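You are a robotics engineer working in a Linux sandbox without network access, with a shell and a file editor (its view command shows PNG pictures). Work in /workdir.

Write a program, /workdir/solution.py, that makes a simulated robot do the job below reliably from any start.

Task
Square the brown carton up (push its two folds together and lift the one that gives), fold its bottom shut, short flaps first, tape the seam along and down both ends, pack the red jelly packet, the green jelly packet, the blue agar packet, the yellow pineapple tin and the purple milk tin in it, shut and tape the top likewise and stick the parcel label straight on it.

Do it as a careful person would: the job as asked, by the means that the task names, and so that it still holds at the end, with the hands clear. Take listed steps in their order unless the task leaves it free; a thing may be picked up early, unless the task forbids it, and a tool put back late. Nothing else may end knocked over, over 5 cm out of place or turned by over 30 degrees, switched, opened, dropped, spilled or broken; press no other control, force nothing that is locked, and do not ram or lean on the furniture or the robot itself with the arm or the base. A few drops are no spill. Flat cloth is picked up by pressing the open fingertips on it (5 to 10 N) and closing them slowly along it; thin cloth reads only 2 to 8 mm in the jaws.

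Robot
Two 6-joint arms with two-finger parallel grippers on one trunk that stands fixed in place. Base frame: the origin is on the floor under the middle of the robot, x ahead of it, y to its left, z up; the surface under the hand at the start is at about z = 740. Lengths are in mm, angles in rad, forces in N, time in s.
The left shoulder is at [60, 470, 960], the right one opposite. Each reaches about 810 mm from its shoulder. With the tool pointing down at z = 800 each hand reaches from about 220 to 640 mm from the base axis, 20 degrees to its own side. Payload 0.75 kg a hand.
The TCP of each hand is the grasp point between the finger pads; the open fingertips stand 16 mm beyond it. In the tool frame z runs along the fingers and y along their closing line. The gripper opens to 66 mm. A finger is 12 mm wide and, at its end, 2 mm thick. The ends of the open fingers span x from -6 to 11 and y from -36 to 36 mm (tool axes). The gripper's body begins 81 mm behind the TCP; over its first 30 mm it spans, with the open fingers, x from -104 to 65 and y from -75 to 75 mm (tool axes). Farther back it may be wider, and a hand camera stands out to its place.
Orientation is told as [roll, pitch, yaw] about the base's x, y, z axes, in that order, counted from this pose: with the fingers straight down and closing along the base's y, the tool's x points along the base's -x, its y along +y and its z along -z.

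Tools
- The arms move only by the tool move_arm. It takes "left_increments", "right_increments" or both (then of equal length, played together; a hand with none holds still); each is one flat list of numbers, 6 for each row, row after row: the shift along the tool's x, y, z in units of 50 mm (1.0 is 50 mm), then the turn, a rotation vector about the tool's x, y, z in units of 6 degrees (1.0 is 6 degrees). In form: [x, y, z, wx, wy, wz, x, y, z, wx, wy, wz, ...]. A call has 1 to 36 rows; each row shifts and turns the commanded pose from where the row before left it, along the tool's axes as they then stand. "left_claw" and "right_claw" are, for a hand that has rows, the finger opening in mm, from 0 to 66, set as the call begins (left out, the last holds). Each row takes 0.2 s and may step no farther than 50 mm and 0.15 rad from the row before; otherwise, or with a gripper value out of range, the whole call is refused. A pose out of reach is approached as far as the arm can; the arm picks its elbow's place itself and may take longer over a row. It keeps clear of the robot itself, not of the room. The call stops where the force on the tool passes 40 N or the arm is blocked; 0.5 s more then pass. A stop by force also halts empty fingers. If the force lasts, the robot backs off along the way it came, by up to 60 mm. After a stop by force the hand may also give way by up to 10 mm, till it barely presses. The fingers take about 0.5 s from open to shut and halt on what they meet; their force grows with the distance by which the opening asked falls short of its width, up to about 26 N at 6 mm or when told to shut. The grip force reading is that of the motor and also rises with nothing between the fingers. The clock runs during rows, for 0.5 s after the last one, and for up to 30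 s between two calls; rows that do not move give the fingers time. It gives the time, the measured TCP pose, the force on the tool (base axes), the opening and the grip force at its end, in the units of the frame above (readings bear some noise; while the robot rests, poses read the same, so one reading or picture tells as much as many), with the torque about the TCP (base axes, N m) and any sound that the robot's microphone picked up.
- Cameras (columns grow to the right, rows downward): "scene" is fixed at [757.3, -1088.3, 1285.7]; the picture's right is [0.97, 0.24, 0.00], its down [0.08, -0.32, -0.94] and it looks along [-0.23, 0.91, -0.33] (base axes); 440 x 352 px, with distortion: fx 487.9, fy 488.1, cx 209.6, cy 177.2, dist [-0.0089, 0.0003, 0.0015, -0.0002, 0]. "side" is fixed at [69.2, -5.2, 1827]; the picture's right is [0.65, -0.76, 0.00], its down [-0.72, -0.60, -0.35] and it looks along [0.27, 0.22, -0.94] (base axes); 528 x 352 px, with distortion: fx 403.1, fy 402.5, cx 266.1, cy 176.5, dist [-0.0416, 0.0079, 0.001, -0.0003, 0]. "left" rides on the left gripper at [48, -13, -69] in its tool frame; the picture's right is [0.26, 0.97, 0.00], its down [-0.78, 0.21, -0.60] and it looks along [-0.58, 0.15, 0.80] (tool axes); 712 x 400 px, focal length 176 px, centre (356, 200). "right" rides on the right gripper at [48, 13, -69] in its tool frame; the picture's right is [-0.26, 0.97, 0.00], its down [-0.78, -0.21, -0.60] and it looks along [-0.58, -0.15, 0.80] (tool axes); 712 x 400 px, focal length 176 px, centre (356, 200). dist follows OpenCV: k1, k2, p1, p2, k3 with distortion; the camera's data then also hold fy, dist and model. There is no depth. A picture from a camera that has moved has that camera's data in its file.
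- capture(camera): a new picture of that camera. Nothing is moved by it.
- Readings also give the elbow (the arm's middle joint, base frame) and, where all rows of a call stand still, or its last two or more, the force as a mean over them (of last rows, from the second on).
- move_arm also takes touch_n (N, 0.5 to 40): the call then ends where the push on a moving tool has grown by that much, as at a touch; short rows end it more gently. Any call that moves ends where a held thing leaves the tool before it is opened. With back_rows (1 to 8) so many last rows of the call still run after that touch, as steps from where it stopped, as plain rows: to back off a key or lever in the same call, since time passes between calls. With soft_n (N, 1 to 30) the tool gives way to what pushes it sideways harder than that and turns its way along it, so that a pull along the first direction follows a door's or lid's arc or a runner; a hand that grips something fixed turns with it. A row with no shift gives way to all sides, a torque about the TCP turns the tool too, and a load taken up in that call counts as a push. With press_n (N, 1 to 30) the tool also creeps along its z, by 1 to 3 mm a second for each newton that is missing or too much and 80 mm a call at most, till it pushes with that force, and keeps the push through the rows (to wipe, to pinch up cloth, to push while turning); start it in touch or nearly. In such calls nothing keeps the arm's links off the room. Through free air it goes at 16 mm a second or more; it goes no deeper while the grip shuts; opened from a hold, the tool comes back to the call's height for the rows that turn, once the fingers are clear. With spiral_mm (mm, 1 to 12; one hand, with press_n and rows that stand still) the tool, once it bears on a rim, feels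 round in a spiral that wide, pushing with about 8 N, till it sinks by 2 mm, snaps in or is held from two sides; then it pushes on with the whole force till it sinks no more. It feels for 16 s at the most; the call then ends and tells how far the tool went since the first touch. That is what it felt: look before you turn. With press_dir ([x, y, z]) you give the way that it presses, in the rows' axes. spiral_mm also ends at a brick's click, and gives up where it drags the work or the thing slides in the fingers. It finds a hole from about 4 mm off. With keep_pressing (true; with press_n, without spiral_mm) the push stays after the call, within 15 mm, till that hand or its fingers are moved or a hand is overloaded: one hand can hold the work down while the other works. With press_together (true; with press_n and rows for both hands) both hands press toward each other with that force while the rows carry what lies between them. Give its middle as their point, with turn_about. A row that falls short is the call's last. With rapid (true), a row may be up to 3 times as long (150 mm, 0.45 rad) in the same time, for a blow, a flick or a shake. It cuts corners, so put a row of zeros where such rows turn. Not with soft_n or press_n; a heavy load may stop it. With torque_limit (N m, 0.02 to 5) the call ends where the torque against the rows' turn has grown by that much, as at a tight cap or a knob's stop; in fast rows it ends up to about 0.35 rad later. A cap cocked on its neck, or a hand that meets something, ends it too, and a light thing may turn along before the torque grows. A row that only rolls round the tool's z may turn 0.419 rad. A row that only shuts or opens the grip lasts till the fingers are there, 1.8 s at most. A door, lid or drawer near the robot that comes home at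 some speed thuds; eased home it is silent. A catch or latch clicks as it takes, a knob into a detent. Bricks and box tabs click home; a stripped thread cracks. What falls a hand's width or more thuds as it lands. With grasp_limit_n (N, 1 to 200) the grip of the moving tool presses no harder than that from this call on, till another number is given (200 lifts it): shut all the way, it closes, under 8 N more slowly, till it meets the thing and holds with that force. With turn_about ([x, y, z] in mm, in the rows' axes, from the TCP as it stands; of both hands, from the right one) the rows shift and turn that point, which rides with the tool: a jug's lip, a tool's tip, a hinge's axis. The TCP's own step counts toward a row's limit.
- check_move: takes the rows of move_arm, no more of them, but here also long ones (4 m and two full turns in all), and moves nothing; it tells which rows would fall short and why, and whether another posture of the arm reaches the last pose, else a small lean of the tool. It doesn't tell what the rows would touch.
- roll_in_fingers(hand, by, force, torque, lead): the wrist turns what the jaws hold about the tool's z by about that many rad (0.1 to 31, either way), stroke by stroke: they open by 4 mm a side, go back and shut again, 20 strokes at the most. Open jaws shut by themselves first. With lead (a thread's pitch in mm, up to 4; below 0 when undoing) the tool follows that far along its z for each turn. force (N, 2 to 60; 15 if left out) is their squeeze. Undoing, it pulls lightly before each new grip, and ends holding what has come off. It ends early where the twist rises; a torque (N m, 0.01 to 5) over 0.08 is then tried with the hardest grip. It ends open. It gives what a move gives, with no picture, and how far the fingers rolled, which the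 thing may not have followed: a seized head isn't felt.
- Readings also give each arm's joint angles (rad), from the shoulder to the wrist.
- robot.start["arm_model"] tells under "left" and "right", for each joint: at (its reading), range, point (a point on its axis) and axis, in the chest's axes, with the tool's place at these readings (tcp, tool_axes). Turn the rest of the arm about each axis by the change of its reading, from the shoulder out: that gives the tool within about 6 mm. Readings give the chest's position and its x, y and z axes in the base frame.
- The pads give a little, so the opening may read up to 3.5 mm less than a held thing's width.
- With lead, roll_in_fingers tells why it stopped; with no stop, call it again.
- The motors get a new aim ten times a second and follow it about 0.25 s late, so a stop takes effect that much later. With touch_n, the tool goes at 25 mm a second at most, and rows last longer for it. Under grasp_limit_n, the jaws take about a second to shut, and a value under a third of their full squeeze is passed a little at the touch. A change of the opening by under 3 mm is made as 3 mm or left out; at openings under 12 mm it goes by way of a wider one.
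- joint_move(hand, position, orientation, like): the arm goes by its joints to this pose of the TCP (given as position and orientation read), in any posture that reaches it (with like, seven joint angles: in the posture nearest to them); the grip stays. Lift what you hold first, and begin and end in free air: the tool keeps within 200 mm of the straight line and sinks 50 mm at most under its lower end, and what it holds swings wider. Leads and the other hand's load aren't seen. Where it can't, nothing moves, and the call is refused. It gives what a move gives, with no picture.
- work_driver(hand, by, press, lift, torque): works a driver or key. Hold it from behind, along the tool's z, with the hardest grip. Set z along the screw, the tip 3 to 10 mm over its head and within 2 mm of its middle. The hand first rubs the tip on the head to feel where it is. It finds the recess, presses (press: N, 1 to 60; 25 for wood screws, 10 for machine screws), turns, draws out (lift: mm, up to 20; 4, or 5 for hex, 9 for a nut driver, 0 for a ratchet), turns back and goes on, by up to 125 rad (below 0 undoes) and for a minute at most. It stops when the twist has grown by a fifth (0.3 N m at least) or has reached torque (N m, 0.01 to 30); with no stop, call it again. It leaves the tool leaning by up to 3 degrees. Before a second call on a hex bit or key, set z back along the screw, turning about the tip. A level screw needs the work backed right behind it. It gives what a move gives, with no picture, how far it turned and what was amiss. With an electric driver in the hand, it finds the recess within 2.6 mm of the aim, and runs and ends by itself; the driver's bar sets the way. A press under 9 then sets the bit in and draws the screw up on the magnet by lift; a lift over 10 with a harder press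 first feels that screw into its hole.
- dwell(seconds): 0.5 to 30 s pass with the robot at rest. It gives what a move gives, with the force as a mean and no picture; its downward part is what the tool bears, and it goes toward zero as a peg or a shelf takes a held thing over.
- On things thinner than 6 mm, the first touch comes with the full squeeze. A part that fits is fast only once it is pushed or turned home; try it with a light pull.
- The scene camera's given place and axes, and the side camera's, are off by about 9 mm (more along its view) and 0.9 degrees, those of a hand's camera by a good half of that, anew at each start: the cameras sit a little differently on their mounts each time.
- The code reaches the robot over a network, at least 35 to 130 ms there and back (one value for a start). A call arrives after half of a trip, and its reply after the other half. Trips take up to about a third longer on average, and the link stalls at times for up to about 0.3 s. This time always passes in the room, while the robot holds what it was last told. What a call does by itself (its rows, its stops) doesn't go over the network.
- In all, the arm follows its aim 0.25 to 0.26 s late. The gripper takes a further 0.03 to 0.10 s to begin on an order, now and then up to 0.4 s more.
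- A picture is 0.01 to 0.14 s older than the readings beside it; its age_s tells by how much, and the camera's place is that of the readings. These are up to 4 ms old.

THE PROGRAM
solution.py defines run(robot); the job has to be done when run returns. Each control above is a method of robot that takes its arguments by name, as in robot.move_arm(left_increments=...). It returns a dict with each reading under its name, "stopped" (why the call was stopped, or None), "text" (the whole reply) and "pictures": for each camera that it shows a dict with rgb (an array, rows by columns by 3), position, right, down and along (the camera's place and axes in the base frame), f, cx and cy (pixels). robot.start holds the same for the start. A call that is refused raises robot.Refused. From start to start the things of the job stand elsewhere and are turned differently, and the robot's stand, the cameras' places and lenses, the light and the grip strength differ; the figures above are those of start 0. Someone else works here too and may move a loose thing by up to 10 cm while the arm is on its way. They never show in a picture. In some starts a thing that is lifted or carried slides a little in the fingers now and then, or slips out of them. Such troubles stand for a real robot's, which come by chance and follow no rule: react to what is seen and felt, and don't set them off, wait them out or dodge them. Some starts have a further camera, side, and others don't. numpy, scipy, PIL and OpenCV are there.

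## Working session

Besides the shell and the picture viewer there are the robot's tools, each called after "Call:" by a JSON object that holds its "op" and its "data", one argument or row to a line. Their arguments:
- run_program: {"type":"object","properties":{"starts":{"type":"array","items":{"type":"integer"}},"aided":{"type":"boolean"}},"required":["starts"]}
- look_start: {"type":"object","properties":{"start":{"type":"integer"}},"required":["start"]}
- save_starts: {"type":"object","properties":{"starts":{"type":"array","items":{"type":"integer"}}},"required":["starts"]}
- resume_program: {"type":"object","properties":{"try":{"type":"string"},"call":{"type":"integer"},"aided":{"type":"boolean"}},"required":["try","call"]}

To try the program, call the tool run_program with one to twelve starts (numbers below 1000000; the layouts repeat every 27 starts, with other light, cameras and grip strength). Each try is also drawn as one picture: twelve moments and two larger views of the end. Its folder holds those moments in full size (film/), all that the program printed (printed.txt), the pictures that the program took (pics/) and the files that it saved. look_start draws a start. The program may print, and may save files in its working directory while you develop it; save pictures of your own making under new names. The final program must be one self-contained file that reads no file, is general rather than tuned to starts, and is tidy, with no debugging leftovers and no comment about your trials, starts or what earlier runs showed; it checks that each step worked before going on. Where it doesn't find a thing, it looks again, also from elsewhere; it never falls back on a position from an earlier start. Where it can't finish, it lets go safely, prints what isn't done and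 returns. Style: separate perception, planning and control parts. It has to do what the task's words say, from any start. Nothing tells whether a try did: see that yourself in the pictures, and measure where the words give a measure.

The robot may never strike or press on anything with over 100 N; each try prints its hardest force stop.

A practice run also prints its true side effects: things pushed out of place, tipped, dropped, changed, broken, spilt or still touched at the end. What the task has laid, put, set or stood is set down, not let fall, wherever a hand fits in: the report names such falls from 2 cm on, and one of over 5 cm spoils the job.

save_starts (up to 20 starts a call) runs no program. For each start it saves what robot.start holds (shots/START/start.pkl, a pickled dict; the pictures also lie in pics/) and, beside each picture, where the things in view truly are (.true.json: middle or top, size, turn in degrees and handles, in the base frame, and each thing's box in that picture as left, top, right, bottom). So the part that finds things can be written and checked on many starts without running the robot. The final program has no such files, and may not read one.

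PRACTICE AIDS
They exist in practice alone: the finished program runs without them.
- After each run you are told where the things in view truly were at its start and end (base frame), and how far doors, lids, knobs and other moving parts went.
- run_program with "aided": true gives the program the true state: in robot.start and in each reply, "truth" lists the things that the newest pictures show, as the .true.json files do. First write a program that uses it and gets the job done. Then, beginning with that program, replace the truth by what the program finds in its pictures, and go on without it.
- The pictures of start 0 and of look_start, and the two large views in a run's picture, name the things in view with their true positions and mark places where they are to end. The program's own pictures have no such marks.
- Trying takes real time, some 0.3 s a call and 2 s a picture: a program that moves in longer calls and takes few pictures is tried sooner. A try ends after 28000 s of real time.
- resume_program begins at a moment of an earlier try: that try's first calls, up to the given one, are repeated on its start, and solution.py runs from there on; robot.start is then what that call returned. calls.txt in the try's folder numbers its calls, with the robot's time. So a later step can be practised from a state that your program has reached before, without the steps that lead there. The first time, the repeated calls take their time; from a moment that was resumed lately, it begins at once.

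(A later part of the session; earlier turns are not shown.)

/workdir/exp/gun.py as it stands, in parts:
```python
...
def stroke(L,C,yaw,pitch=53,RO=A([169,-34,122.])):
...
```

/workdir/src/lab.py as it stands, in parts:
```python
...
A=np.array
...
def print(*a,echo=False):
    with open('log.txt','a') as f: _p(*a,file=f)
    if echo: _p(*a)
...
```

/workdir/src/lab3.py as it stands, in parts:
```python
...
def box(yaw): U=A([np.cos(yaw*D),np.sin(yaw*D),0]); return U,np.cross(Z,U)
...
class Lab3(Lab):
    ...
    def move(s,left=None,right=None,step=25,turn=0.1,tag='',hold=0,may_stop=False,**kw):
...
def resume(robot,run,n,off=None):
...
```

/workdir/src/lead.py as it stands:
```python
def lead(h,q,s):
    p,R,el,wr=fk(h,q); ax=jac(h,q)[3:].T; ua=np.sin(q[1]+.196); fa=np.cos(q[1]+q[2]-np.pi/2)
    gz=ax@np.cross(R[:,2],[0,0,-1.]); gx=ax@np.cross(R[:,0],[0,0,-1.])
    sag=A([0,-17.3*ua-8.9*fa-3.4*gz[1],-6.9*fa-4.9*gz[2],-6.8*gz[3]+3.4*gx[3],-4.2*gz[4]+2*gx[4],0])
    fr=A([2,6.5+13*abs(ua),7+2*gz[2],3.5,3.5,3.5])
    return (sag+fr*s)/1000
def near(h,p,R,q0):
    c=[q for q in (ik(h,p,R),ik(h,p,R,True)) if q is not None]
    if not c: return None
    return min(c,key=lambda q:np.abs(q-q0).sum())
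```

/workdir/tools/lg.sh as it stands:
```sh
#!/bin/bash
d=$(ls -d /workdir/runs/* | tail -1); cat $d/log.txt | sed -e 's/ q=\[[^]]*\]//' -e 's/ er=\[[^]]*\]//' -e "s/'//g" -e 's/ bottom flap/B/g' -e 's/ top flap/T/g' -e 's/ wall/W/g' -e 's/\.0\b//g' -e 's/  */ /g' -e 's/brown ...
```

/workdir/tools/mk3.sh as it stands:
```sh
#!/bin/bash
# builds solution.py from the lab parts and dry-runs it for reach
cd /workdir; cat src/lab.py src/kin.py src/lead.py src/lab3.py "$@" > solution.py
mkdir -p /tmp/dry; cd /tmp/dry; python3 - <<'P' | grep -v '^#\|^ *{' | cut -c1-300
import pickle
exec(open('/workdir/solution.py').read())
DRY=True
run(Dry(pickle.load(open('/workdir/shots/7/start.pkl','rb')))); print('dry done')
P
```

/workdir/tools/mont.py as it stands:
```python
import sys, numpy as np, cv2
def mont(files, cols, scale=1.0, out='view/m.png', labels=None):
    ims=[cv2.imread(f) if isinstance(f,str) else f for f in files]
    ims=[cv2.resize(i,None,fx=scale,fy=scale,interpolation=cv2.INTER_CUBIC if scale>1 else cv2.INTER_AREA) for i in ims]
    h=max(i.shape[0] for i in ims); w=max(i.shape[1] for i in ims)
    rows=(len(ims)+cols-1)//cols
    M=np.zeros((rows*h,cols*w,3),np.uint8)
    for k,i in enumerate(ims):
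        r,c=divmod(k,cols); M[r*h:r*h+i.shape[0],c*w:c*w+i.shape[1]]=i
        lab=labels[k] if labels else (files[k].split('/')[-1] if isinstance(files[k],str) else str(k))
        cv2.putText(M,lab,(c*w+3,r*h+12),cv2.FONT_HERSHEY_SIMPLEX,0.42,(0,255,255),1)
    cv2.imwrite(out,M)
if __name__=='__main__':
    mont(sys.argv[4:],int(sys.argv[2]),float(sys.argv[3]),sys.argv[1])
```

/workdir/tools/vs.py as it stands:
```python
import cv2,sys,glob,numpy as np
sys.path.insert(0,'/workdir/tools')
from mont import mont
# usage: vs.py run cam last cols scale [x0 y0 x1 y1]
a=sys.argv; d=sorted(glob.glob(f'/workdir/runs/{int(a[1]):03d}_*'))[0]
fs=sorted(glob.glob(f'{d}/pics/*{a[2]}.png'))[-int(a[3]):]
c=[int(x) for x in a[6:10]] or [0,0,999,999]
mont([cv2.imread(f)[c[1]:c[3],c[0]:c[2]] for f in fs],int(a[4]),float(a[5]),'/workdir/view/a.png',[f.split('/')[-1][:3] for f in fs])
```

Call:
{"op": "resume_program", "data": {
  "try": "043_start7",
  "call": 112,
  "aided": true
}}

```text
start 7: the program ran to its end; ended at 178 s after 11 calls; force stops 0; side effects: pc carton back bottom is still touched; pc carton front bottom is still touched; pc gun is still touched; picture: runs/044_start7/film.png
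truly, at the start (base frame, mm): brown carton middle [440.0, -13.0, 742.0], turned -96.0 degrees; red jelly packet middle [299.0, 198.0, 755.0], turned -99.0 degrees; brown carton inside top [401.0, -9.0, 818.0], turned -96.0 degrees; green jelly packet middle [414.0, 221.0, 755.0], turned -92.0 degrees; blue agar packet middle [407.0, 323.0, 752.0], turned -88.0 degrees; yellow pineapple tin middle [320.0, 332.0, 758.0], turned -97.0 degrees; purple milk tin middle [369.0, -496.0, 757.0], turned -90.0 degrees; parcel label middle [583.0, 287.0, 815.0], turned -105.0 degrees; brown carton back bottom flap middle [341.0, -153.0, 751.0], turned to 0.0 degrees (shut 90.0, open 0.0); brown carton front bottom flap middle [357.0, -4.0, 742.0], turned to 0.0 degrees (shut 90.0, open 0.0); brown carton left bottom flap middle [364.0, 26.0, 748.0], turned to 0.0 degrees (shut 90.0, open 0.0); brown carton back wall middle [425.0, -162.0, 751.0], turned to 178.0 degrees (shut 90.0, open 0.0); brown carton right bottom flap middle [342.0, -183.0, 744.0], turned to -0.0 degrees (shut 90.0, open 0.0); brown carton left wall middle [444.0, 17.0, 748.0], turned to 2.0 degrees (shut 90.0, open 0.0); brown carton right wall middle [421.0, -192.0, 744.0], turned to 2.0 degrees (shut 90.0, open 0.0); brown carton back top flap middle [508.0, -171.0, 751.0], turned to 0.0 degrees (shut 90.0, open 0.0)
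truly, at the end (base frame, mm): brown carton middle [361.0, -39.0, 861.0], turned -52.0 degrees; red jelly packet middle [299.0, 198.0, 755.0], turned -99.0 degrees; brown carton inside top [422.0, 8.0, 901.0], turned -52.0 degrees; green jelly packet middle [414.0, 221.0, 755.0], turned -92.0 degrees; yellow pineapple tin middle [320.0, 332.0, 758.0], turned -97.0 degrees; purple milk tin middle [369.0, -496.0, 757.0], turned -90.0 degrees; parcel label middle [583.0, 287.0, 815.0], turned -105.0 degrees; brown carton back bottom flap middle [454.0, 30.0, 907.0], turned to 90.3 degrees (shut 90.0, open 0.0); brown carton right bottom flap middle [465.0, -46.0, 903.0], turned to 90.2 degrees (shut 90.0, open 0.0); brown carton front bottom flap middle [392.0, -15.0, 907.0], turned to 90.3 degrees (shut 90.0, open 0.0); brown carton left bottom flap middle [380.0, 61.0, 903.0], turned to 90.3 degrees (shut 90.0, open 0.0); red tape gun middle [327.0, 119.0, 1051.0], turned 121.0 degrees; brown carton back wall middle [484.0, 54.0, 861.0], turned to 91.0 degrees (shut 90.0, open 0.0); brown carton right wall middle [489.0, -77.0, 861.0], turned to 89.0 degrees (shut 90.0, open 0.0); brown carton left wall middle [357.0, 92.0, 861.0], turned to 89.0 degrees (shut 90.0, open 0.0); brown carton back top flap middle [484.0, 53.0, 778.0], turned to 1.3 degrees (shut 90.0, open 0.0)
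truly, parts that move: brown carton back bottom flap turns from 90 (shut) to 0 (open) degrees: 0 at the start, 0 to 90.3 on the way, 90.3 at the end; brown carton front bottom flap turns from 90 (shut) to 0 (open) degrees: 0 at the start, 0 to 90.3 on the way, 90.3 at the end; brown carton left bottom flap turns from 90 (shut) to 0 (open) degrees: 0 at the start, 0 to 90.3 on the way, 90.3 at the end; brown carton back wall turns from 90 (shut) to 0 (open) degrees: 178 at the start, 91 to 178 on the way, 91 at the end; brown carton right bottom flap turns from 90 (shut) to 0 (open) degrees: -0 at the start, -0 to 90.2 on the way, 90.2 at the end; brown carton left wall turns from 90 (shut) to 0 (open) degrees: 2 at the start, 2 to 89.1 on the way, 89 at the end; brown carton right wall turns from 90 (shut) to 0 (open) degrees: 2 at the start, 2 to 89.1 on the way, 89 at the end; brown carton back top flap turns from 90 (shut) to 0 (open) degrees: 0 at the start, 0 to 1.7 on the way, 1.3 at the end
```

```bash
cd /workdir; tools/lg.sh | cut -c1-300; python3 tools/vs.py 44 scene 5 3 1.0; cp view/a.png view/b.png;  python3 tools/vs.py 44 left 1 1 1.3
```

```text
#113 r p=[ 320 138 1065] e=[-6.2 0.3 5.6] F=[ -3 -15 -9] g=22/27 
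 roller [-139.9 2.6 855.2] lean 2.2 (hand 3.1) side 1.2 box [421.3 8.1] -52 90 [90.3, 90.3] [] T 0.06648784585415905
#115 r p=[ 329 131 1063] e=[-1.2 -1.4 4.5] F=[-1 3 -1] g=22/27 
 roller [-121.1 3.9 853.1] lean -0.1 (hand -0.7) side 0.9 box [421.3 8.1] -52 90 [90.3, 90.3] [] T 0.4442534149367685
#117 r p=[ 334 129 1062] e=[ 3.7 -3.7 3.9] F=[-3 4 -1] g=22/27 
 roller [-121.4 7.1 851.9] lean 1.3 (hand -1.9) side 1.2 box [421.3 8.1] -52 90 [90.3, 90.3] [] T 0.9357784913874102
#119 r p=[ 342 118 1090] e=[ 5.3 -5.7 0.1] F=[ 0 10 -7] g=22/27 
 roller [-122.3 7.3 878. ] lean 5.4 (hand 1) side 1.2 box [421.3 8.1] -52 90 [90.3, 90.3] [] T 0.6863156957183644
#121 r p=[ 347 97 1117] e=[-19.3 10.7 -13.8] F=[ 4 17 -1] g=22/27 
 roller [-121.4 -3.9 903.4] lean 10.3 (hand 7.7) side 1 box [421.3 8.1] -52 90 [90.3, 90.3] [] T 0.8399822845229401
```

View /workdir/view/a.png

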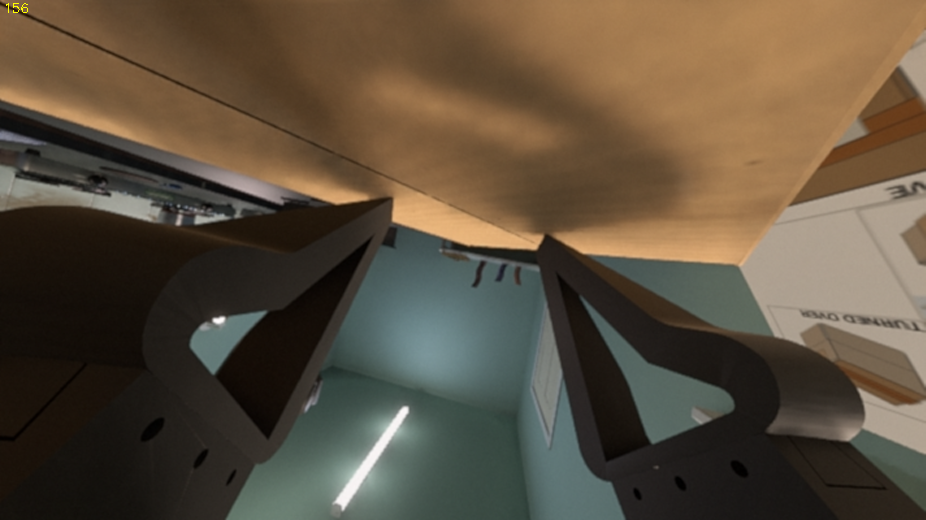

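View /workdir/view/b.png

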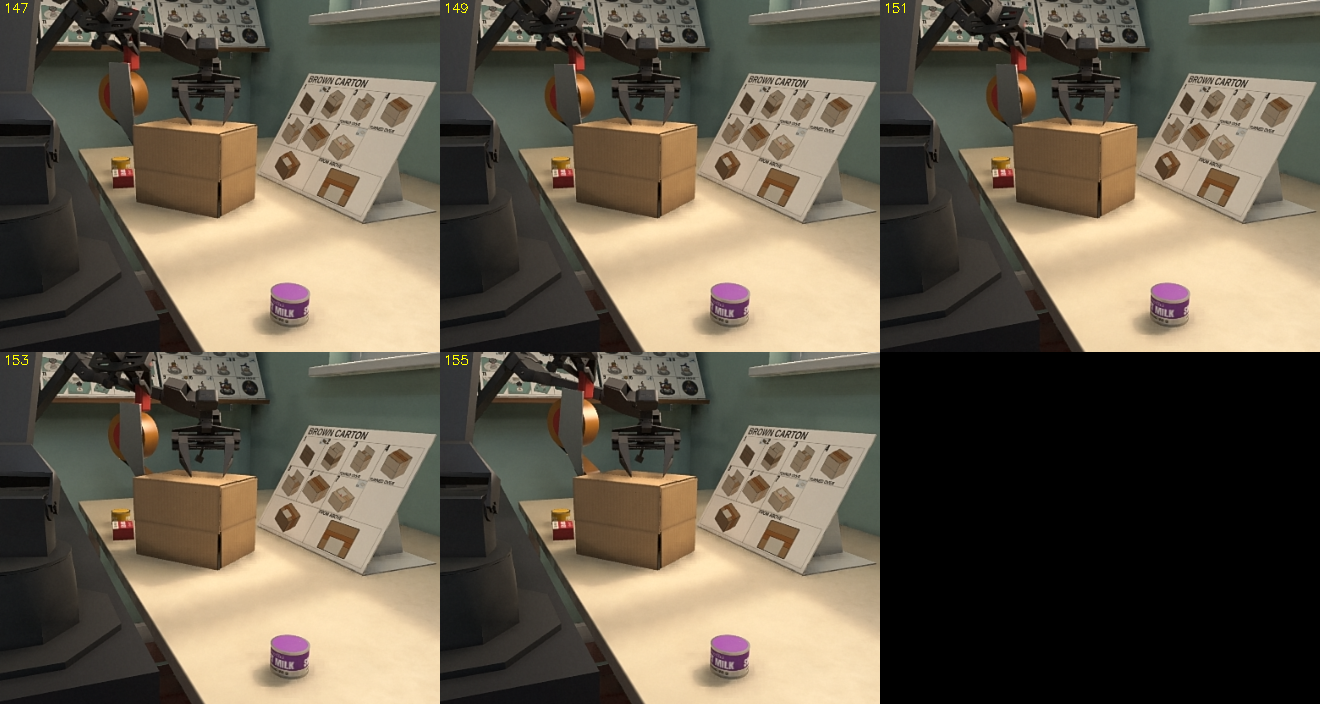

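```bash
cd /workdir; cat > exp/g10.py <<'E'
DRY=False
def job(robot):
    L=resume(robot,43,112)
    C=A([422,8,0.]); yaw=-52; U,V=box(yaw)
    at,lk=stroke(L,C,yaw)
    L.move(right=[at(200,960,30,v=-130),at(150,960,60,v=-30),at(88,945,80)]); lk('scene')
    for lean in (80,72,64,56,48,40,32):
        L.move(right=at(88,920,lean,fz=-5),step=5,hold=5); lk('scene')
        if L.last.get('heard'): print('heard',L.last['heard'])
E
tools/mk3.sh exp/gun.py exp/g10.py; grep -n "heard" runs/04[0-2]*/log.txt | cut -c1-220 | head
```

```text
dry done
runs/041_start7/log.txt:1:#126  r p=[ 349   67 1189] e=[-5.7 -2.2  4.8] er=[ 0.3 -1.2 -0. ] F=[ -3 -10  -6] g=22/27 q=[1.27, 0.3, 1.5, 1.06, -0.72, -0.9]  heard:rip
runs/041_start7/log.txt:3:#128 8 f3 r p=[ 348   68 1164] e=[-6.5 -1.4  5. ] er=[ 0.6 -1.6 -0. ] F=[ 0 -1  3] g=22/27 q=[1.27, 0.33, 1.55, 0.98, -0.76, -0.8]  heard:rip
runs/041_start7/log.txt:7:#132 up3 r p=[ 299  131 1239] e=[-5.6 -3.3  3.8] er=[ 0.6 -1.2 -0.2] F=[ -3 -11  -8] g=22/28 q=[1.39, 0.45, 1.11, 1.37, -0.71, -1.65]  heard:snap
runs/041_start7/log.txt:11:#136 -20 f3 r p=[ 279  157 1135] e=[-7.  -0.8  3.2] er=[ 0.5 -1.5  0.1] F=[ 0 -2  2] g=22/27 q=[1.43, 0.57, 1.25, 1.12, -0.82, -1.44]  heard:rip
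runs/041_start7/log.txt:15:#140 up3 r p=[ 241  207 1174] e=[-4.5 -3.   3.6] er=[ 1.1 -0.5  0.1] F=[ -2 -16  -6] g=22/28 q=[1.51, 0.73, 0.82, 1.43, -0.77, -2.18]  heard:snap
runs/042_start7/log.txt:3:#128 up2 r p=[ 351   65 1264] e=[-5.8 -2.6  5.1] er=[ 0.5 -1.3 -0. ] F=[-4 -9 -7] g=22/27 q=[1.26, 0.26, 1.3, 1.32, -0.62, -1.29]  heard:snap
runs/042_start7/log.txt:24:#140 z909.5 r p=[ 274  160 1121] e=[-10.   0.  11.] er=[ 0.1 -2.8  0.4] F=[0 1 3] g=22/27 q=[1.44, 0.59, 1.27, 1.07, -0.83, -1.49]  heard:rip
runs/042_start7/log.txt:31:#146 up1010 r p=[ 300  130 1231] e=[-6.5 -1.   0.4] er=[ 0.3 -1.  -0.1] F=[ 1  5 -9] g=22/27 q=[1.39, 0.44, 1.14, 1.35, -0.7, -1.67]  heard:snap
runs/042_start7/log.txt:52:#158 z909.5 r p=[ 261  176 1120] e=[-10.5   0.1   9.9] er=[-0.3 -3.   0.4] F=[0 2 3] g=22/27 q=[1.47, 0.64, 1.18, 1.12, -0.83, -1.56]  heard:rip
runs/042_start7/log.txt:59:#164 up1010 r p=[ 290  145 1231] e=[-3.8 -2.2  0.7] er=[ 0.4 -1.  -0.4] F=[ 0  2 -7] g=22/27 q=[1.41, 0.5, 1.05, 1.4, -0.73, -1.73]  heard:snap
```

Call:
{"op": "resume_program", "data": {
  "try": "043_start7",
  "call": 112,
  "aided": true
}}

```text
start 7: the program ran to its end; ended at 186 s after 16 calls; force stops 0; side effects: pc carton back bottom is still touched; pc carton front bottom is still touched; pc gun is still touched; picture: runs/045_start7/film.png
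truly, at the start (base frame, mm): brown carton middle [440.0, -13.0, 742.0], turned -96.0 degrees; red jelly packet middle [299.0, 198.0, 755.0], turned -99.0 degrees; brown carton inside top [401.0, -9.0, 818.0], turned -96.0 degrees; green jelly packet middle [414.0, 221.0, 755.0], turned -92.0 degrees; blue agar packet middle [407.0, 323.0, 752.0], turned -88.0 degrees; yellow pineapple tin middle [320.0, 332.0, 758.0], turned -97.0 degrees; purple milk tin middle [369.0, -496.0, 757.0], turned -90.0 degrees; parcel label middle [583.0, 287.0, 815.0], turned -105.0 degrees; brown carton back bottom flap middle [341.0, -153.0, 751.0], turned to 0.0 degrees (shut 90.0, open 0.0); brown carton front bottom flap middle [357.0, -4.0, 742.0], turned to 0.0 degrees (shut 90.0, open 0.0); brown carton left bottom flap middle [364.0, 26.0, 748.0], turned to 0.0 degrees (shut 90.0, open 0.0); brown carton back wall middle [425.0, -162.0, 751.0], turned to 178.0 degrees (shut 90.0, open 0.0); brown carton right bottom flap middle [342.0, -183.0, 744.0], turned to -0.0 degrees (shut 90.0, open 0.0); brown carton left wall middle [444.0, 17.0, 748.0], turned to 2.0 degrees (shut 90.0, open 0.0); brown carton right wall middle [421.0, -192.0, 744.0], turned to 2.0 degrees (shut 90.0, open 0.0); brown carton back top flap middle [508.0, -171.0, 751.0], turned to 0.0 degrees (shut 90.0, open 0.0)
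truly, at the end (base frame, mm): brown carton middle [361.0, -39.0, 861.0], turned -52.0 degrees; red jelly packet middle [299.0, 198.0, 755.0], turned -99.0 degrees; brown carton inside top [422.0, 8.0, 901.0], turned -52.0 degrees; green jelly packet middle [414.0, 221.0, 755.0], turned -92.0 degrees; blue agar packet middle [407.0, 323.0, 752.0], turned -88.0 degrees; yellow pineapple tin middle [320.0, 332.0, 758.0], turned -97.0 degrees; purple milk tin middle [369.0, -496.0, 757.0], turned -90.0 degrees; parcel label middle [583.0, 287.0, 815.0], turned -105.0 degrees; brown carton back bottom flap middle [454.0, 30.0, 907.0], turned to 90.3 degrees (shut 90.0, open 0.0); brown carton right bottom flap middle [465.0, -46.0, 903.0], turned to 90.3 degrees (shut 90.0, open 0.0); brown carton front bottom flap middle [392.0, -15.0, 907.0], turned to 90.3 degrees (shut 90.0, open 0.0); red tape gun middle [493.0, -86.0, 1067.0], turned 126.0 degrees; brown carton left bottom flap middle [380.0, 61.0, 903.0], turned to 90.3 degrees (shut 90.0, open 0.0); brown carton back wall middle [484.0, 54.0, 861.0], turned to 91.0 degrees (shut 90.0, open 0.0); brown carton right wall middle [489.0, -77.0, 861.0], turned to 89.0 degrees (shut 90.0, open 0.0); brown carton left wall middle [357.0, 92.0, 861.0], turned to 89.0 degrees (shut 90.0, open 0.0)
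truly, parts that move: brown carton back bottom flap turns from 90 (shut) to 0 (open) degrees: 0 at the start, 0 to 90.3 on the way, 90.3 at the end; brown carton front bottom flap turns from 90 (shut) to 0 (open) degrees: 0 at the start, 0 to 90.3 on the way, 90.3 at the end; brown carton left bottom flap turns from 90 (shut) to 0 (open) degrees: 0 at the start, 0 to 90.3 on the way, 90.3 at the end; brown carton back wall turns from 90 (shut) to 0 (open) degrees: 178 at the start, 91 to 178 on the way, 91 at the end; brown carton right bottom flap turns from 90 (shut) to 0 (open) degrees: -0 at the start, -0 to 90.3 on the way, 90.3 at the end; brown carton left wall turns from 90 (shut) to 0 (open) degrees: 2 at the start, 2 to 89 on the way, 89 at the end; brown carton right wall turns from 90 (shut) to 0 (open) degrees: 2 at the start, 2 to 89 on the way, 89 at the end; brown carton back top flap turns from 90 (shut) to 0 (open) degrees: 0 at the start, 0 to 0 on the way, 0 at the end
```

```bash
cd /workdir; tools/lg.sh | cut -c1-300
```

```text
#113 r p=[ 600 -217 1018] e=[-2.6 -1. 3.4] F=[ 1 0 -1] g=22/27 
 roller [ 88.4 -0.4 941.7] lean 77.5 (hand 78.8) side 0.4 box [421.3 8.1] -52 90 [90.3, 90.3] [] T -0.5260039158093845
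#115 r p=[ 600 -217 991] e=[-1.9 -1.1 1.5] F=[0 0 3] g=22/27 heard:rip
 roller [ 85.8 0.1 923.1] lean 79.9 (hand 79.3) side 0.4 box [421.3 8.1] -52 90 [90.3, 90.3] [] T 0.34501022250667723
heard rip
#117 r p=[ 591 -206 1019] e=[-3.9 1. 2.1] F=[11 2 -3] g=22/27 
 roller [ 83.7 -1.3 923. ] lean 72.1 (hand 70.7) side 0.1 box [421.3 8.1] -52 90 [90.3, 90.3] [] T 0.5112298371420748
#119 r p=[ 582 -195 1043] e=[-3.8 -0.4 1.4] F=[ 8 1 -2] g=22/27 
 roller [ 84. 1.5 922.4] lean 64.1 (hand 62.8) side 1.1 box [421.3 8.1] -52 90 [90.3, 90.3] [] T 0.502363593201183
#121 r p=[ 570 -180 1065] e=[-4. -0.4 0.6] F=[ 2 1 -4] g=22/27 
 roller [ 84. 0.7 922. ] lean 56.2 (hand 55) side 1.1 box [421.3 8.1] -52 90 [90.3, 90.3] [] T 0.4622256991428608
#123 r p=[ 558 -163 1086] e=[-3.3 -0.3 1.8] F=[ 4 0 -3] g=22/27 
 roller [ 85.7 0.6 922. ] lean 47.6 (hand 46.4) side 0.6 box [421.3 8.1] -52 90 [90.3, 90.3] [] T 0.3142271487403943
#125 r p=[ 543 -144 1103] e=[-3.1 -0.4 1.3] F=[ 2 1 -5] g=22/27 
 roller [ 85.9 2.5 921.6] lean 39.7 (hand 38.7) side 1.2 box [421.3 8.1] -52 90 [90.3, 90.3] [] T 0.23345380057007276
#127 r p=[ 527 -124 1116] e=[-3.3 -0.7 1.4] F=[ 3 1 -4] g=22/27 
 roller [ 86.6 1.8 920.8] lean 31.8 (hand 30.9) side 1 box [421.3 8.1] -52 90 [90.3, 90.3] [] T 0.09234922129884875
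```

```bash
cd /workdir; cat > exp/g11.py <<'E'
DRY=False
def job(robot):
    L=resume(robot,45,128)
    C=A([422,8,0.]); yaw=-52; U,V=box(yaw)
    at,lk=stroke(L,C,yaw)
    L.move(right=[at(108,921,70,fz=-5)],step=6); lk('scene')
    L.move(right=[at(108+13*np.sin(t*D),908+13*np.cos(t*D),70+t/9,fu=-5*np.sin(t*D),fz=-5*np.cos(t*D)) for t in (30,60,90)]+[at(121,895,80,fu=-5)],step=6); lk('scene')
    L.move(right=[at(121,848,80,fu=-5)],step=6); lk('scene')
    for lean in (70,62,54,46,40,34):
        L.move(right=at(121,848,lean,fu=-5),step=5,hold=2); lk('scene')
    L.move(right=at(150,850,50),step=8); lk('scene')
    L.move(right=at(190,850,50),step=8); lk('scene')
    L.move(right=at(260,870,50),step=8); lk('scene','left')
E
tools/mk3.sh exp/gun.py exp/g11.py
```

```text
dry done
```

Call:
{"op": "resume_program", "data": {
  "try": "045_start7",
  "call": 128,
  "aided": true
}}

```text
start 7: the program ran to its end; ended at 220 s after 25 calls; force stops 0; side effects: pc carton back bottom is still touched; pc carton front bottom is still touched; pc gun is still touched; picture: runs/046_start7/film.png
truly, at the start (base frame, mm): brown carton middle [440.0, -13.0, 742.0], turned -96.0 degrees; red jelly packet middle [299.0, 198.0, 755.0], turned -99.0 degrees; brown carton inside top [401.0, -9.0, 818.0], turned -96.0 degrees; green jelly packet middle [414.0, 221.0, 755.0], turned -92.0 degrees; blue agar packet middle [407.0, 323.0, 752.0], turned -88.0 degrees; yellow pineapple tin middle [320.0, 332.0, 758.0], turned -97.0 degrees; purple milk tin middle [369.0, -496.0, 757.0], turned -90.0 degrees; parcel label middle [583.0, 287.0, 815.0], turned -105.0 degrees; brown carton back bottom flap middle [341.0, -153.0, 751.0], turned to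 0.0 degrees (shut 90.0, open 0.0); brown carton front bottom flap middle [357.0, -4.0, 742.0], turned to 0.0 degrees (shut 90.0, open 0.0); brown carton left bottom flap middle [364.0, 26.0, 748.0], turned to 0.0 degrees (shut 90.0, open 0.0); brown carton back wall middle [425.0, -162.0, 751.0], turned to 178.0 degrees (shut 90.0, open 0.0); brown carton right bottom flap middle [342.0, -183.0, 744.0], turned to -0.0 degrees (shut 90.0, open 0.0); brown carton left wall middle [444.0, 17.0, 748.0], turned to 2.0 degrees (shut 90.0, open 0.0); brown carton right wall middle [421.0, -192.0, 744.0], turned to 2.0 degrees (shut 90.0, open 0.0); brown carton back top flap middle [508.0, -171.0, 751.0], turned to 0.0 degrees (shut 90.0, open 0.0)
truly, at the end (base frame, mm): brown carton middle [361.0, -39.0, 861.0], turned -52.0 degrees; red jelly packet middle [299.0, 198.0, 755.0], turned -99.0 degrees; brown carton inside top [421.0, 8.0, 901.0], turned -52.0 degrees; green jelly packet middle [414.0, 221.0, 755.0], turned -92.0 degrees; blue agar packet middle [407.0, 323.0, 752.0], turned -88.0 degrees; yellow pineapple tin middle [320.0, 332.0, 758.0], turned -97.0 degrees; purple milk tin middle [369.0, -496.0, 757.0], turned -90.0 degrees; parcel label middle [583.0, 287.0, 815.0], turned -105.0 degrees; brown carton back bottom flap middle [453.0, 30.0, 907.0], turned to 90.4 degrees (shut 90.0, open 0.0); brown carton right bottom flap middle [465.0, -47.0, 902.0], turned to 92.0 degrees (shut 90.0, open 0.0); brown carton front bottom flap middle [391.0, -16.0, 907.0], turned to 90.4 degrees (shut 90.0, open 0.0); brown carton left bottom flap middle [380.0, 61.0, 902.0], turned to 92.1 degrees (shut 90.0, open 0.0); brown carton back wall middle [484.0, 53.0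, 861.0], turned to 91.0 degrees (shut 90.0, open 0.0); red tape gun middle [620.0, -265.0, 996.0], turned 135.0 degrees; brown carton right wall middle [488.0, -77.0, 861.0], turned to 89.0 degrees (shut 90.0, open 0.0); brown carton left wall middle [357.0, 91.0, 861.0], turned to 89.0 degrees (shut 90.0, open 0.0)
truly, parts that move: brown carton back bottom flap turns from 90 (shut) to 0 (open) degrees: 0 at the start, 0 to 90.4 on the way, 90.4 at the end; brown carton front bottom flap turns from 90 (shut) to 0 (open) degrees: 0 at the start, 0 to 90.4 on the way, 90.4 at the end; brown carton left bottom flap turns from 90 (shut) to 0 (open) degrees: 0 at the start, 0 to 92.1 on the way, 92.1 at the end; brown carton back wall turns from 90 (shut) to 0 (open) degrees: 178 at the start, 91 to 178 on the way, 91 at the end; brown carton right bottom flap turns from 90 (shut) to 0 (open) degrees: -0 at the start, -0 to 92 on the way, 92 at the end; brown carton left wall turns from 90 (shut) to 0 (open) degrees: 2 at the start, 2 to 89 on the way, 89 at the end; brown carton right wall turns from 90 (shut) to 0 (open) degrees: 2 at the start, 2 to 89 on the way, 89 at the end; brown carton back top flap turns from 90 (shut) to 0 (open) degrees: 0 at the start, 0 to 0 on the way, 0 at the end
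```

```bash
cd /workdir; tools/lg.sh | cut -c1-300; python3 tools/vs.py 46 scene 12 4 1.6 140 40 400 240
```

```text
#129 r p=[ 604 -222 1025] e=[-1.7 -2.7 0.7] F=[-8 -1 0] g=22/27 heard:rip, rip
 roller [113.5 0.3 917.6] lean 68.4 (hand 68) side 1 box [421.3 8.1] -52 90 [90.4, 90.3] [] T -0.014774078667309775
#131 r p=[ 613 -223 977] e=[-9.8 18.6 12.3] F=[-1 0 2] g=22/27 
 roller [ 95.3 -2.6 921.5] lean 83.6 (hand 83.4) side -1.5 box [421.3 8.1] -52 90 [90.4, 90.3] [] T 0.2642368743363557
#133 r p=[ 615 -224 932] e=[-7.9 18.2 14.5] F=[-6 -1 6] g=24/26 
 roller [ 89.1 -5.4 922.3] lean 96.5 (hand 87.6) side -2.2 box [421.3 8.1] -52 90 [90.4, 90.3] [] T 1.0887077238140002
#135 r p=[ 603 -211 969] e=[-9.8 19. 18.2] F=[7 0 0] g=24/27 heard:rip
 roller [ 77.9 -5.9 922.2] lean 85.9 (hand 76.9) side -2.3 box [421.3 8.1] -52 90 [90.4, 90.4] [] T 1.1450944092956037
#137 r p=[ 593 -199 995] e=[-9.9 18.2 19.2] F=[10 1 0] g=24/27 heard:rip
 roller [ 70.1 -5.8 922.5] lean 78.7 (hand 69.3) side -2.3 box [421.3 8.1] -52 90 [90.4, 90.4] [] T 1.118007101121781
#139 r p=[ 581 -184 1019] e=[-10.6 17.7 21.4] F=[10 1 2] g=24/27 
 roller [ 61.6 -5.7 921.8] lean 71.4 (hand 61.5) side -2.2 box [421.3 8.1] -52 90 [90.4, 90.4] [] T 1.0758969342538094
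#141 r p=[ 566 -167 1042] e=[-11.5 17.4 24.4] F=[9 2 3] g=24/27 heard:rip
 roller [ 49.4 -6.9 923.9] lean 65.4 (hand 54.3) side -2.1 box [421.3 8.1] -52 90 [90.4, 90.4] [] T 1.1145601155561597
#143 r p=[ 554 -153 1055] e=[-11.9 16.3 25.7] F=[7 1 4] g=25/27 
 roller [ 45.1 -6.2 921.8] lean 59.7 (hand 49) side -1.9 box [421.3 8.1] -52 90 [90.4, 90.4] [] T 1.1593799116117662
#145 r p=[ 542 -139 1069] e=[-12.1 15.3 29. ] F=[4 0 6] g=25/26 
 roller [ 36.9 -5.3 922.3] lean 55 (hand 43.5) side -1.3 box [421.3 8.1] -52 90 [90.4, 90.4] [] T 1.1514998040756992
#147 r p=[ 600 -211 1030] e=[-3. 4.9 20. ] F=[-8 0 3] g=26/27 
 roller [100.3 -7.8 922.7] lean 68.4 (hand 55.6) side -2.6 box [420.3 7.1] -52 90 [90.4, 90.4] [] T 0.9641007159928964
#149 r p=[ 625 -250 1016] e=[-2.2 -2.1 5.6] F=[-11 -1 -5] g=23/27 heard:snap
 roller [212.2 -18.9 837.6] lean 41.6 (hand 48.8) side -4.4 box [421.3 8.1] -52 90 [90.4, 90.4] [] T -0.3169367779280296
#151 r p=[ 668 -304 1036] e=[-2.6 -1.6 6.1] F=[-14 1 -5] g=23/27 
 roller [280.8 -23.3 858.1] lean 42 (hand 49.1) side -5.3 box [421.3 8.1] -52 90 [90.4, 90.4] [] T -0.31004280679678703
```

View /workdir/view/a.png

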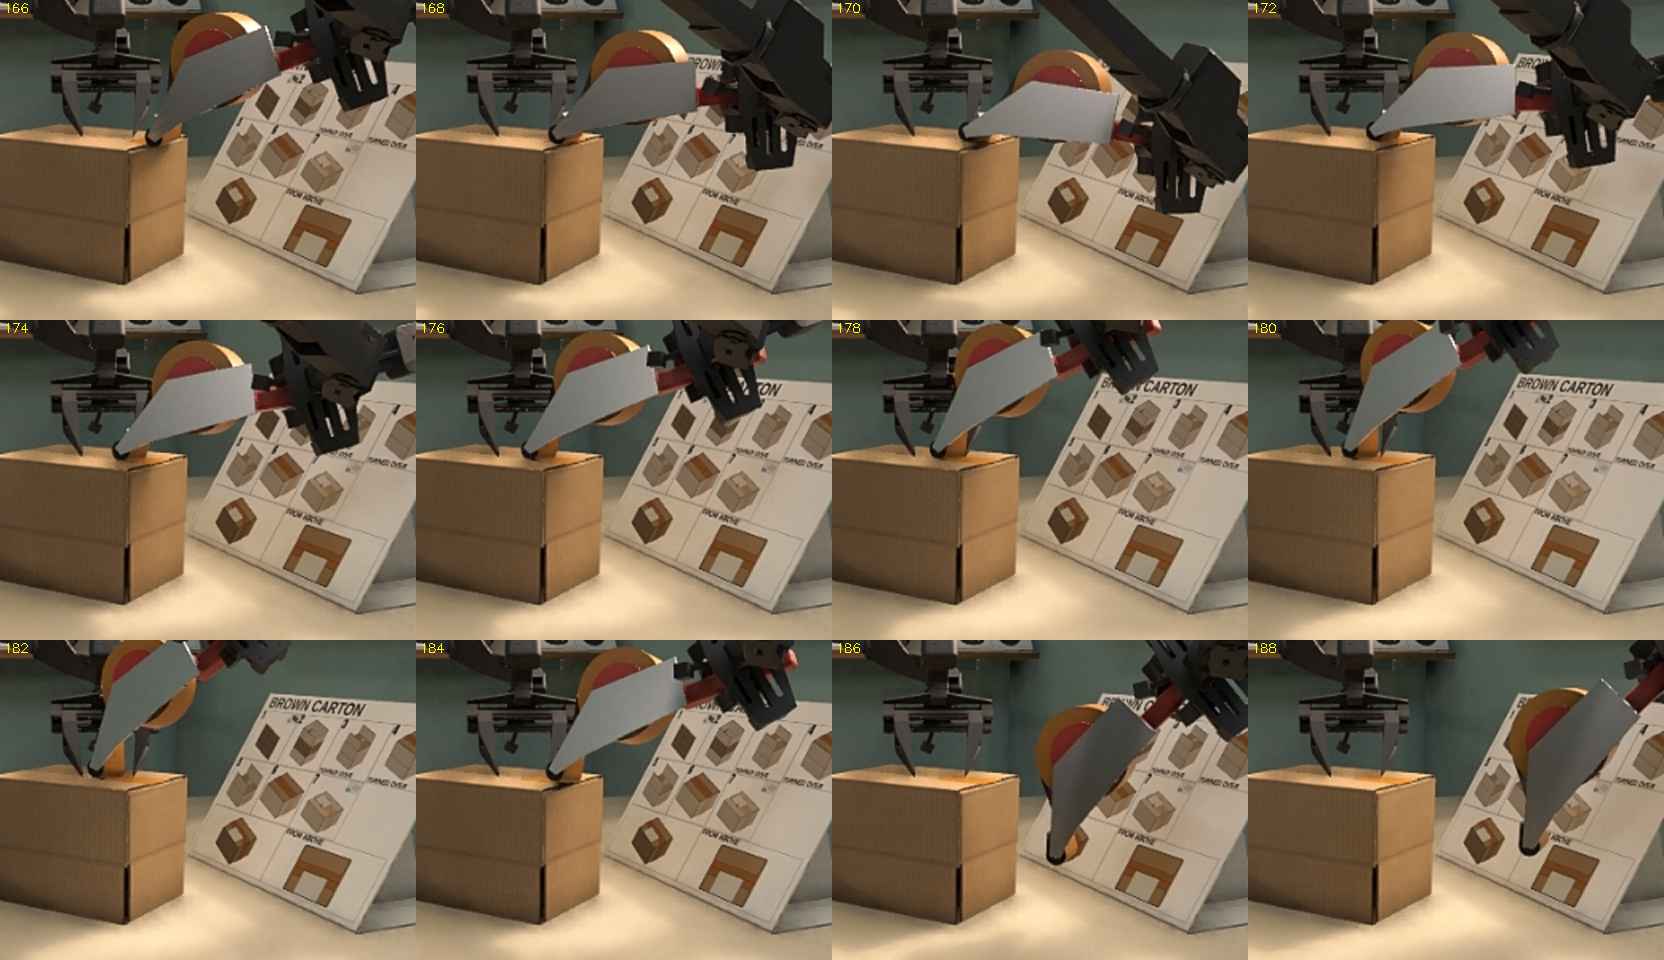

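```bash
cd /workdir; cat > exp/g12.py <<'E'
DRY=False
def job(robot):
    L=resume(robot,44,114)
    C=A([422,8,0.]); yaw=-52; U,V=box(yaw)
    at,lk=stroke(L,C,yaw)
    L.move(right=at(-121,850,-5,fu=5),step=5,hold=6); lk('scene')
    L.move(right=at(-121,850,-5,fu=8),step=5,hold=6); lk('scene')
    L.move(right=at(-121,875,-4,fu=6),step=4,hold=6); lk('scene')
    L.move(right=at(-121,895,-2,fu=6),step=4,hold=6); lk('scene')
    L.move(right=[at(-121,915,0,fu=4),at(-118,926,3,fu=1),at(-100,926,5),at(-98,921,5,fz=-6)],step=4,hold=4); lk('scene')
    L.move(right=[at(-60,921,5,fz=-6)],step=4); lk('scene')
E
tools/mk3.sh exp/gun.py exp/g12.py
```

```text
dry done
```

Call:
{"op": "resume_program", "data": {
  "try": "044_start7",
  "call": 114,
  "aided": true
}}

```text
start 7: the program ran to its end; ended at 188 s after 12 calls; force stops 0; side effects: pc carton back bottom is still touched; pc carton front bottom is still touched; pc gun is still touched; picture: runs/047_start7/film.png
truly, at the start (base frame, mm): brown carton middle [440.0, -13.0, 742.0], turned -96.0 degrees; red jelly packet middle [299.0, 198.0, 755.0], turned -99.0 degrees; brown carton inside top [401.0, -9.0, 818.0], turned -96.0 degrees; green jelly packet middle [414.0, 221.0, 755.0], turned -92.0 degrees; blue agar packet middle [407.0, 323.0, 752.0], turned -88.0 degrees; yellow pineapple tin middle [320.0, 332.0, 758.0], turned -97.0 degrees; purple milk tin middle [369.0, -496.0, 757.0], turned -90.0 degrees; parcel label middle [583.0, 287.0, 815.0], turned -105.0 degrees; brown carton back bottom flap middle [341.0, -153.0, 751.0], turned to 0.0 degrees (shut 90.0, open 0.0); brown carton front bottom flap middle [357.0, -4.0, 742.0], turned to 0.0 degrees (shut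 90.0, open 0.0); brown carton left bottom flap middle [364.0, 26.0, 748.0], turned to 0.0 degrees (shut 90.0, open 0.0); brown carton back wall middle [425.0, -162.0, 751.0], turned to 178.0 degrees (shut 90.0, open 0.0); brown carton right bottom flap middle [342.0, -183.0, 744.0], turned to -0.0 degrees (shut 90.0, open 0.0); brown carton left wall middle [444.0, 17.0, 748.0], turned to 2.0 degrees (shut 90.0, open 0.0); brown carton right wall middle [421.0, -192.0, 744.0], turned to 2.0 degrees (shut 90.0, open 0.0); brown carton back top flap middle [508.0, -171.0, 751.0], turned to 0.0 degrees (shut 90.0, open 0.0)
truly, at the end (base frame, mm): brown carton middle [361.0, -39.0, 861.0], turned -52.0 degrees; red jelly packet middle [299.0, 198.0, 755.0], turned -99.0 degrees; brown carton inside top [422.0, 8.0, 901.0], turned -52.0 degrees; green jelly packet middle [414.0, 221.0, 755.0], turned -92.0 degrees; blue agar packet middle [407.0, 323.0, 752.0], turned -88.0 degrees; yellow pineapple tin middle [320.0, 332.0, 758.0], turned -97.0 degrees; purple milk tin middle [369.0, -496.0, 757.0], turned -90.0 degrees; parcel label middle [583.0, 287.0, 815.0], turned -105.0 degrees; brown carton back bottom flap middle [454.0, 30.0, 907.0], turned to 90.3 degrees (shut 90.0, open 0.0); brown carton right bottom flap middle [466.0, -46.0, 903.0], turned to 90.2 degrees (shut 90.0, open 0.0); brown carton front bottom flap middle [392.0, -15.0, 907.0], turned to 90.3 degrees (shut 90.0, open 0.0); brown carton left bottom flap middle [380.0, 61.0, 903.0], turned to 90.3 degrees (shut 90.0, open 0.0); brown carton back wall middle [484.0, 54.0, 861.0], turned to 91.0 degrees (shut 90.0, open 0.0); red tape gun middle [329.0, 109.0, 1052.0], turned 126.0 degrees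; brown carton right wall middle [489.0, -77.0, 861.0], turned to 89.0 degrees (shut 90.0, open 0.0); brown carton left wall middle [357.0, 92.0, 861.0], turned to 89.0 degrees (shut 90.0, open 0.0)
truly, parts that move: brown carton back bottom flap turns from 90 (shut) to 0 (open) degrees: 0 at the start, 0 to 90.3 on the way, 90.3 at the end; brown carton front bottom flap turns from 90 (shut) to 0 (open) degrees: 0 at the start, 0 to 90.3 on the way, 90.3 at the end; brown carton left bottom flap turns from 90 (shut) to 0 (open) degrees: 0 at the start, 0 to 90.3 on the way, 90.3 at the end; brown carton back wall turns from 90 (shut) to 0 (open) degrees: 178 at the start, 91 to 178 on the way, 91 at the end; brown carton right bottom flap turns from 90 (shut) to 0 (open) degrees: -0 at the start, -0 to 90.2 on the way, 90.2 at the end; brown carton left wall turns from 90 (shut) to 0 (open) degrees: 2 at the start, 2 to 89 on the way, 89 at the end; brown carton right wall turns from 90 (shut) to 0 (open) degrees: 2 at the start, 2 to 89 on the way, 89 at the end; brown carton back top flap turns from 90 (shut) to 0 (open) degrees: 0 at the start, 0 to 0 on the way, 0 at the end
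```

```bash
cd /workdir; tools/lg.sh | cut -c1-300
```

```text
#115 r p=[ 324 142 1060] e=[ 5.1 -4.7 4.9] F=[ -5 -12 -7] g=22/27 
 roller [-120.5 7.5 851.3] lean -3.4 (hand -5.9) side 1.3 box [421.3 8.1] -52 90 [90.3, 90.3] [] T 0.9138616615620191
#117 r p=[ 332 139 1058] e=[12.7 -8.3 3.3] F=[-3 0 -2] g=23/27 
 roller [-120.8 9. 848.2] lean -1.4 (hand -8) side 0.6 box [421.3 8.1] -52 90 [90.3, 90.3] [] T 0.9938976533543546
#119 r p=[ 333 136 1083] e=[12.2 -8.1 2.4] F=[ -6 -13 -10] g=23/27 
 roller [-120.3 11.4 872.4] lean -0.4 (hand -7.2) side 1.4 box [421.3 8.1] -52 90 [90.3, 90.3] [] T 0.489801583667831
#121 r p=[ 338 130 1102] e=[12.8 -8.4 0.1] F=[ 1 8 -8] g=23/27 
 roller [-119.4 11. 890. ] lean 1.2 (hand -5.3) side 1.2 box [421.3 8.1] -52 90 [90.3, 90.3] [] T 0.42577458697446857
#123 r p=[ 345 103 1128] e=[-9.9 2.7 -3.4] F=[ 3 10 -1] g=22/27 heard:rip
 roller [-114.8 -1.5 914. ] lean 7 (hand 6.2) side 0.9 box [421.3 8.1] -52 90 [90.3, 90.3] [] T 0.2400989916744766
#125 r p=[ 352 85 1117] e=[-27. 14.6 -14.1] F=[ 3 20 0] g=22/27 heard:rip
 roller [-119.5 -9.4 903.3] lean 13.1 (hand 8.7) side 0.6 box [421.3 8.1] -52 90 [90.3, 90.3] [] T 0.6149061515426121
```

```bash
cd /workdir; cat > exp/g13.py <<'E'
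DRY=False
def job(robot):
    L=resume(robot,45,114)
    C=A([422,8,0.]); yaw=-52; U,V=box(yaw)
    at,lk=stroke(L,C,yaw)
    L.move(right=at(95,945,93))
    for lean in (93,89,85):
        L.move(right=at(95,921,lean,fz=-5),step=5,hold=6); lk('scene')
    L.move(right=[at(95,945,85),at(220,945,85),at(200,890,80),at(135,890,80)]); lk('scene')
    L.move(right=at(121,890,80,fu=-3),step=4,hold=6); lk('scene')
    L.move(right=at(121,890,80,fu=-6),step=4,hold=6); lk('scene')
    L.move(right=at(121,850,80,fu=-6),step=4); lk('scene')
    for lean in (70,62,54,46,40,34):
        L.move(right=at(121,850,lean,fu=-5),step=5,hold=2); lk('scene')
    L.move(right=at(150,850,50),step=8); lk('scene')
    L.move(right=at(230,860,50),step=8); lk('scene')
E
tools/mk3.sh exp/gun.py exp/g13.py
```

```text
dry done
```

Call:
{"op": "resume_program", "data": {
  "try": "045_start7",
  "call": 114,
  "aided": true
}}

```text
start 7: the program ran to its end; ended at 206 s after 31 calls; force stops 0; side effects: pc carton back bottom is still touched; pc carton front bottom is still touched; pc gun is still touched; picture: runs/048_start7/film.png
truly, at the start (base frame, mm): brown carton middle [440.0, -13.0, 742.0], turned -96.0 degrees; red jelly packet middle [299.0, 198.0, 755.0], turned -99.0 degrees; brown carton inside top [401.0, -9.0, 818.0], turned -96.0 degrees; green jelly packet middle [414.0, 221.0, 755.0], turned -92.0 degrees; blue agar packet middle [407.0, 323.0, 752.0], turned -88.0 degrees; yellow pineapple tin middle [320.0, 332.0, 758.0], turned -97.0 degrees; purple milk tin middle [369.0, -496.0, 757.0], turned -90.0 degrees; parcel label middle [583.0, 287.0, 815.0], turned -105.0 degrees; brown carton back bottom flap middle [341.0, -153.0, 751.0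], turned to 0.0 degrees (shut 90.0, open 0.0); brown carton front bottom flap middle [357.0, -4.0, 742.0], turned to 0.0 degrees (shut 90.0, open 0.0); brown carton left bottom flap middle [364.0, 26.0, 748.0], turned to 0.0 degrees (shut 90.0, open 0.0); brown carton back wall middle [425.0, -162.0, 751.0], turned to 178.0 degrees (shut 90.0, open 0.0); brown carton right bottom flap middle [342.0, -183.0, 744.0], turned to -0.0 degrees (shut 90.0, open 0.0); brown carton left wall middle [444.0, 17.0, 748.0], turned to 2.0 degrees (shut 90.0, open 0.0); brown carton right wall middle [421.0, -192.0, 744.0], turned to 2.0 degrees (shut 90.0, open 0.0); brown carton back top flap middle [508.0, -171.0, 751.0], turned to 0.0 degrees (shut 90.0, open 0.0)
truly, at the end (base frame, mm): brown carton middle [361.0, -39.0, 861.0], turned -52.0 degrees; red jelly packet middle [299.0, 198.0, 755.0], turned -99.0 degrees; brown carton inside top [422.0, 9.0, 901.0], turned -52.0 degrees; green jelly packet middle [414.0, 221.0, 755.0], turned -92.0 degrees; blue agar packet middle [407.0, 323.0, 752.0], turned -88.0 degrees; yellow pineapple tin middle [320.0, 332.0, 758.0], turned -97.0 degrees; purple milk tin middle [369.0, -496.0, 757.0], turned -90.0 degrees; parcel label middle [583.0, 287.0, 815.0], turned -105.0 degrees; brown carton back bottom flap middle [454.0, 30.0, 907.0], turned to 90.3 degrees (shut 90.0, open 0.0); brown carton right bottom flap middle [465.0, -46.0, 903.0], turned to 90.3 degrees (shut 90.0, open 0.0); brown carton front bottom flap middle [391.0, -15.0, 907.0], turned to 90.3 degrees (shut 90.0, open 0.0); red tape gun middle [609.0, -236.0, 990.0], turned 126.0 degrees; brown carton left bottom flap middle [380.0, 62.0, 903.0], turned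 to 90.3 degrees (shut 90.0, open 0.0); brown carton back wall middle [484.0, 54.0, 861.0], turned to 91.0 degrees (shut 90.0, open 0.0); brown carton right wall middle [488.0, -77.0, 861.0], turned to 89.0 degrees (shut 90.0, open 0.0); brown carton left wall middle [357.0, 92.0, 861.0], turned to 89.0 degrees (shut 90.0, open 0.0)
truly, parts that move: brown carton back bottom flap turns from 90 (shut) to 0 (open) degrees: 0 at the start, 0 to 90.3 on the way, 90.3 at the end; brown carton front bottom flap turns from 90 (shut) to 0 (open) degrees: 0 at the start, 0 to 90.3 on the way, 90.3 at the end; brown carton left bottom flap turns from 90 (shut) to 0 (open) degrees: 0 at the start, 0 to 90.3 on the way, 90.3 at the end; brown carton back wall turns from 90 (shut) to 0 (open) degrees: 178 at the start, 91 to 178 on the way, 91 at the end; brown carton right bottom flap turns from 90 (shut) to 0 (open) degrees: -0 at the start, -0 to 90.3 on the way, 90.3 at the end; brown carton left wall turns from 90 (shut) to 0 (open) degrees: 2 at the start, 2 to 89 on the way, 89 at the end; brown carton right wall turns from 90 (shut) to 0 (open) degrees: 2 at the start, 2 to 89 on the way, 89 at the end; brown carton back top flap turns from 90 (shut) to 0 (open) degrees: 0 at the start, 0 to 0 on the way, 0 at the end
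```

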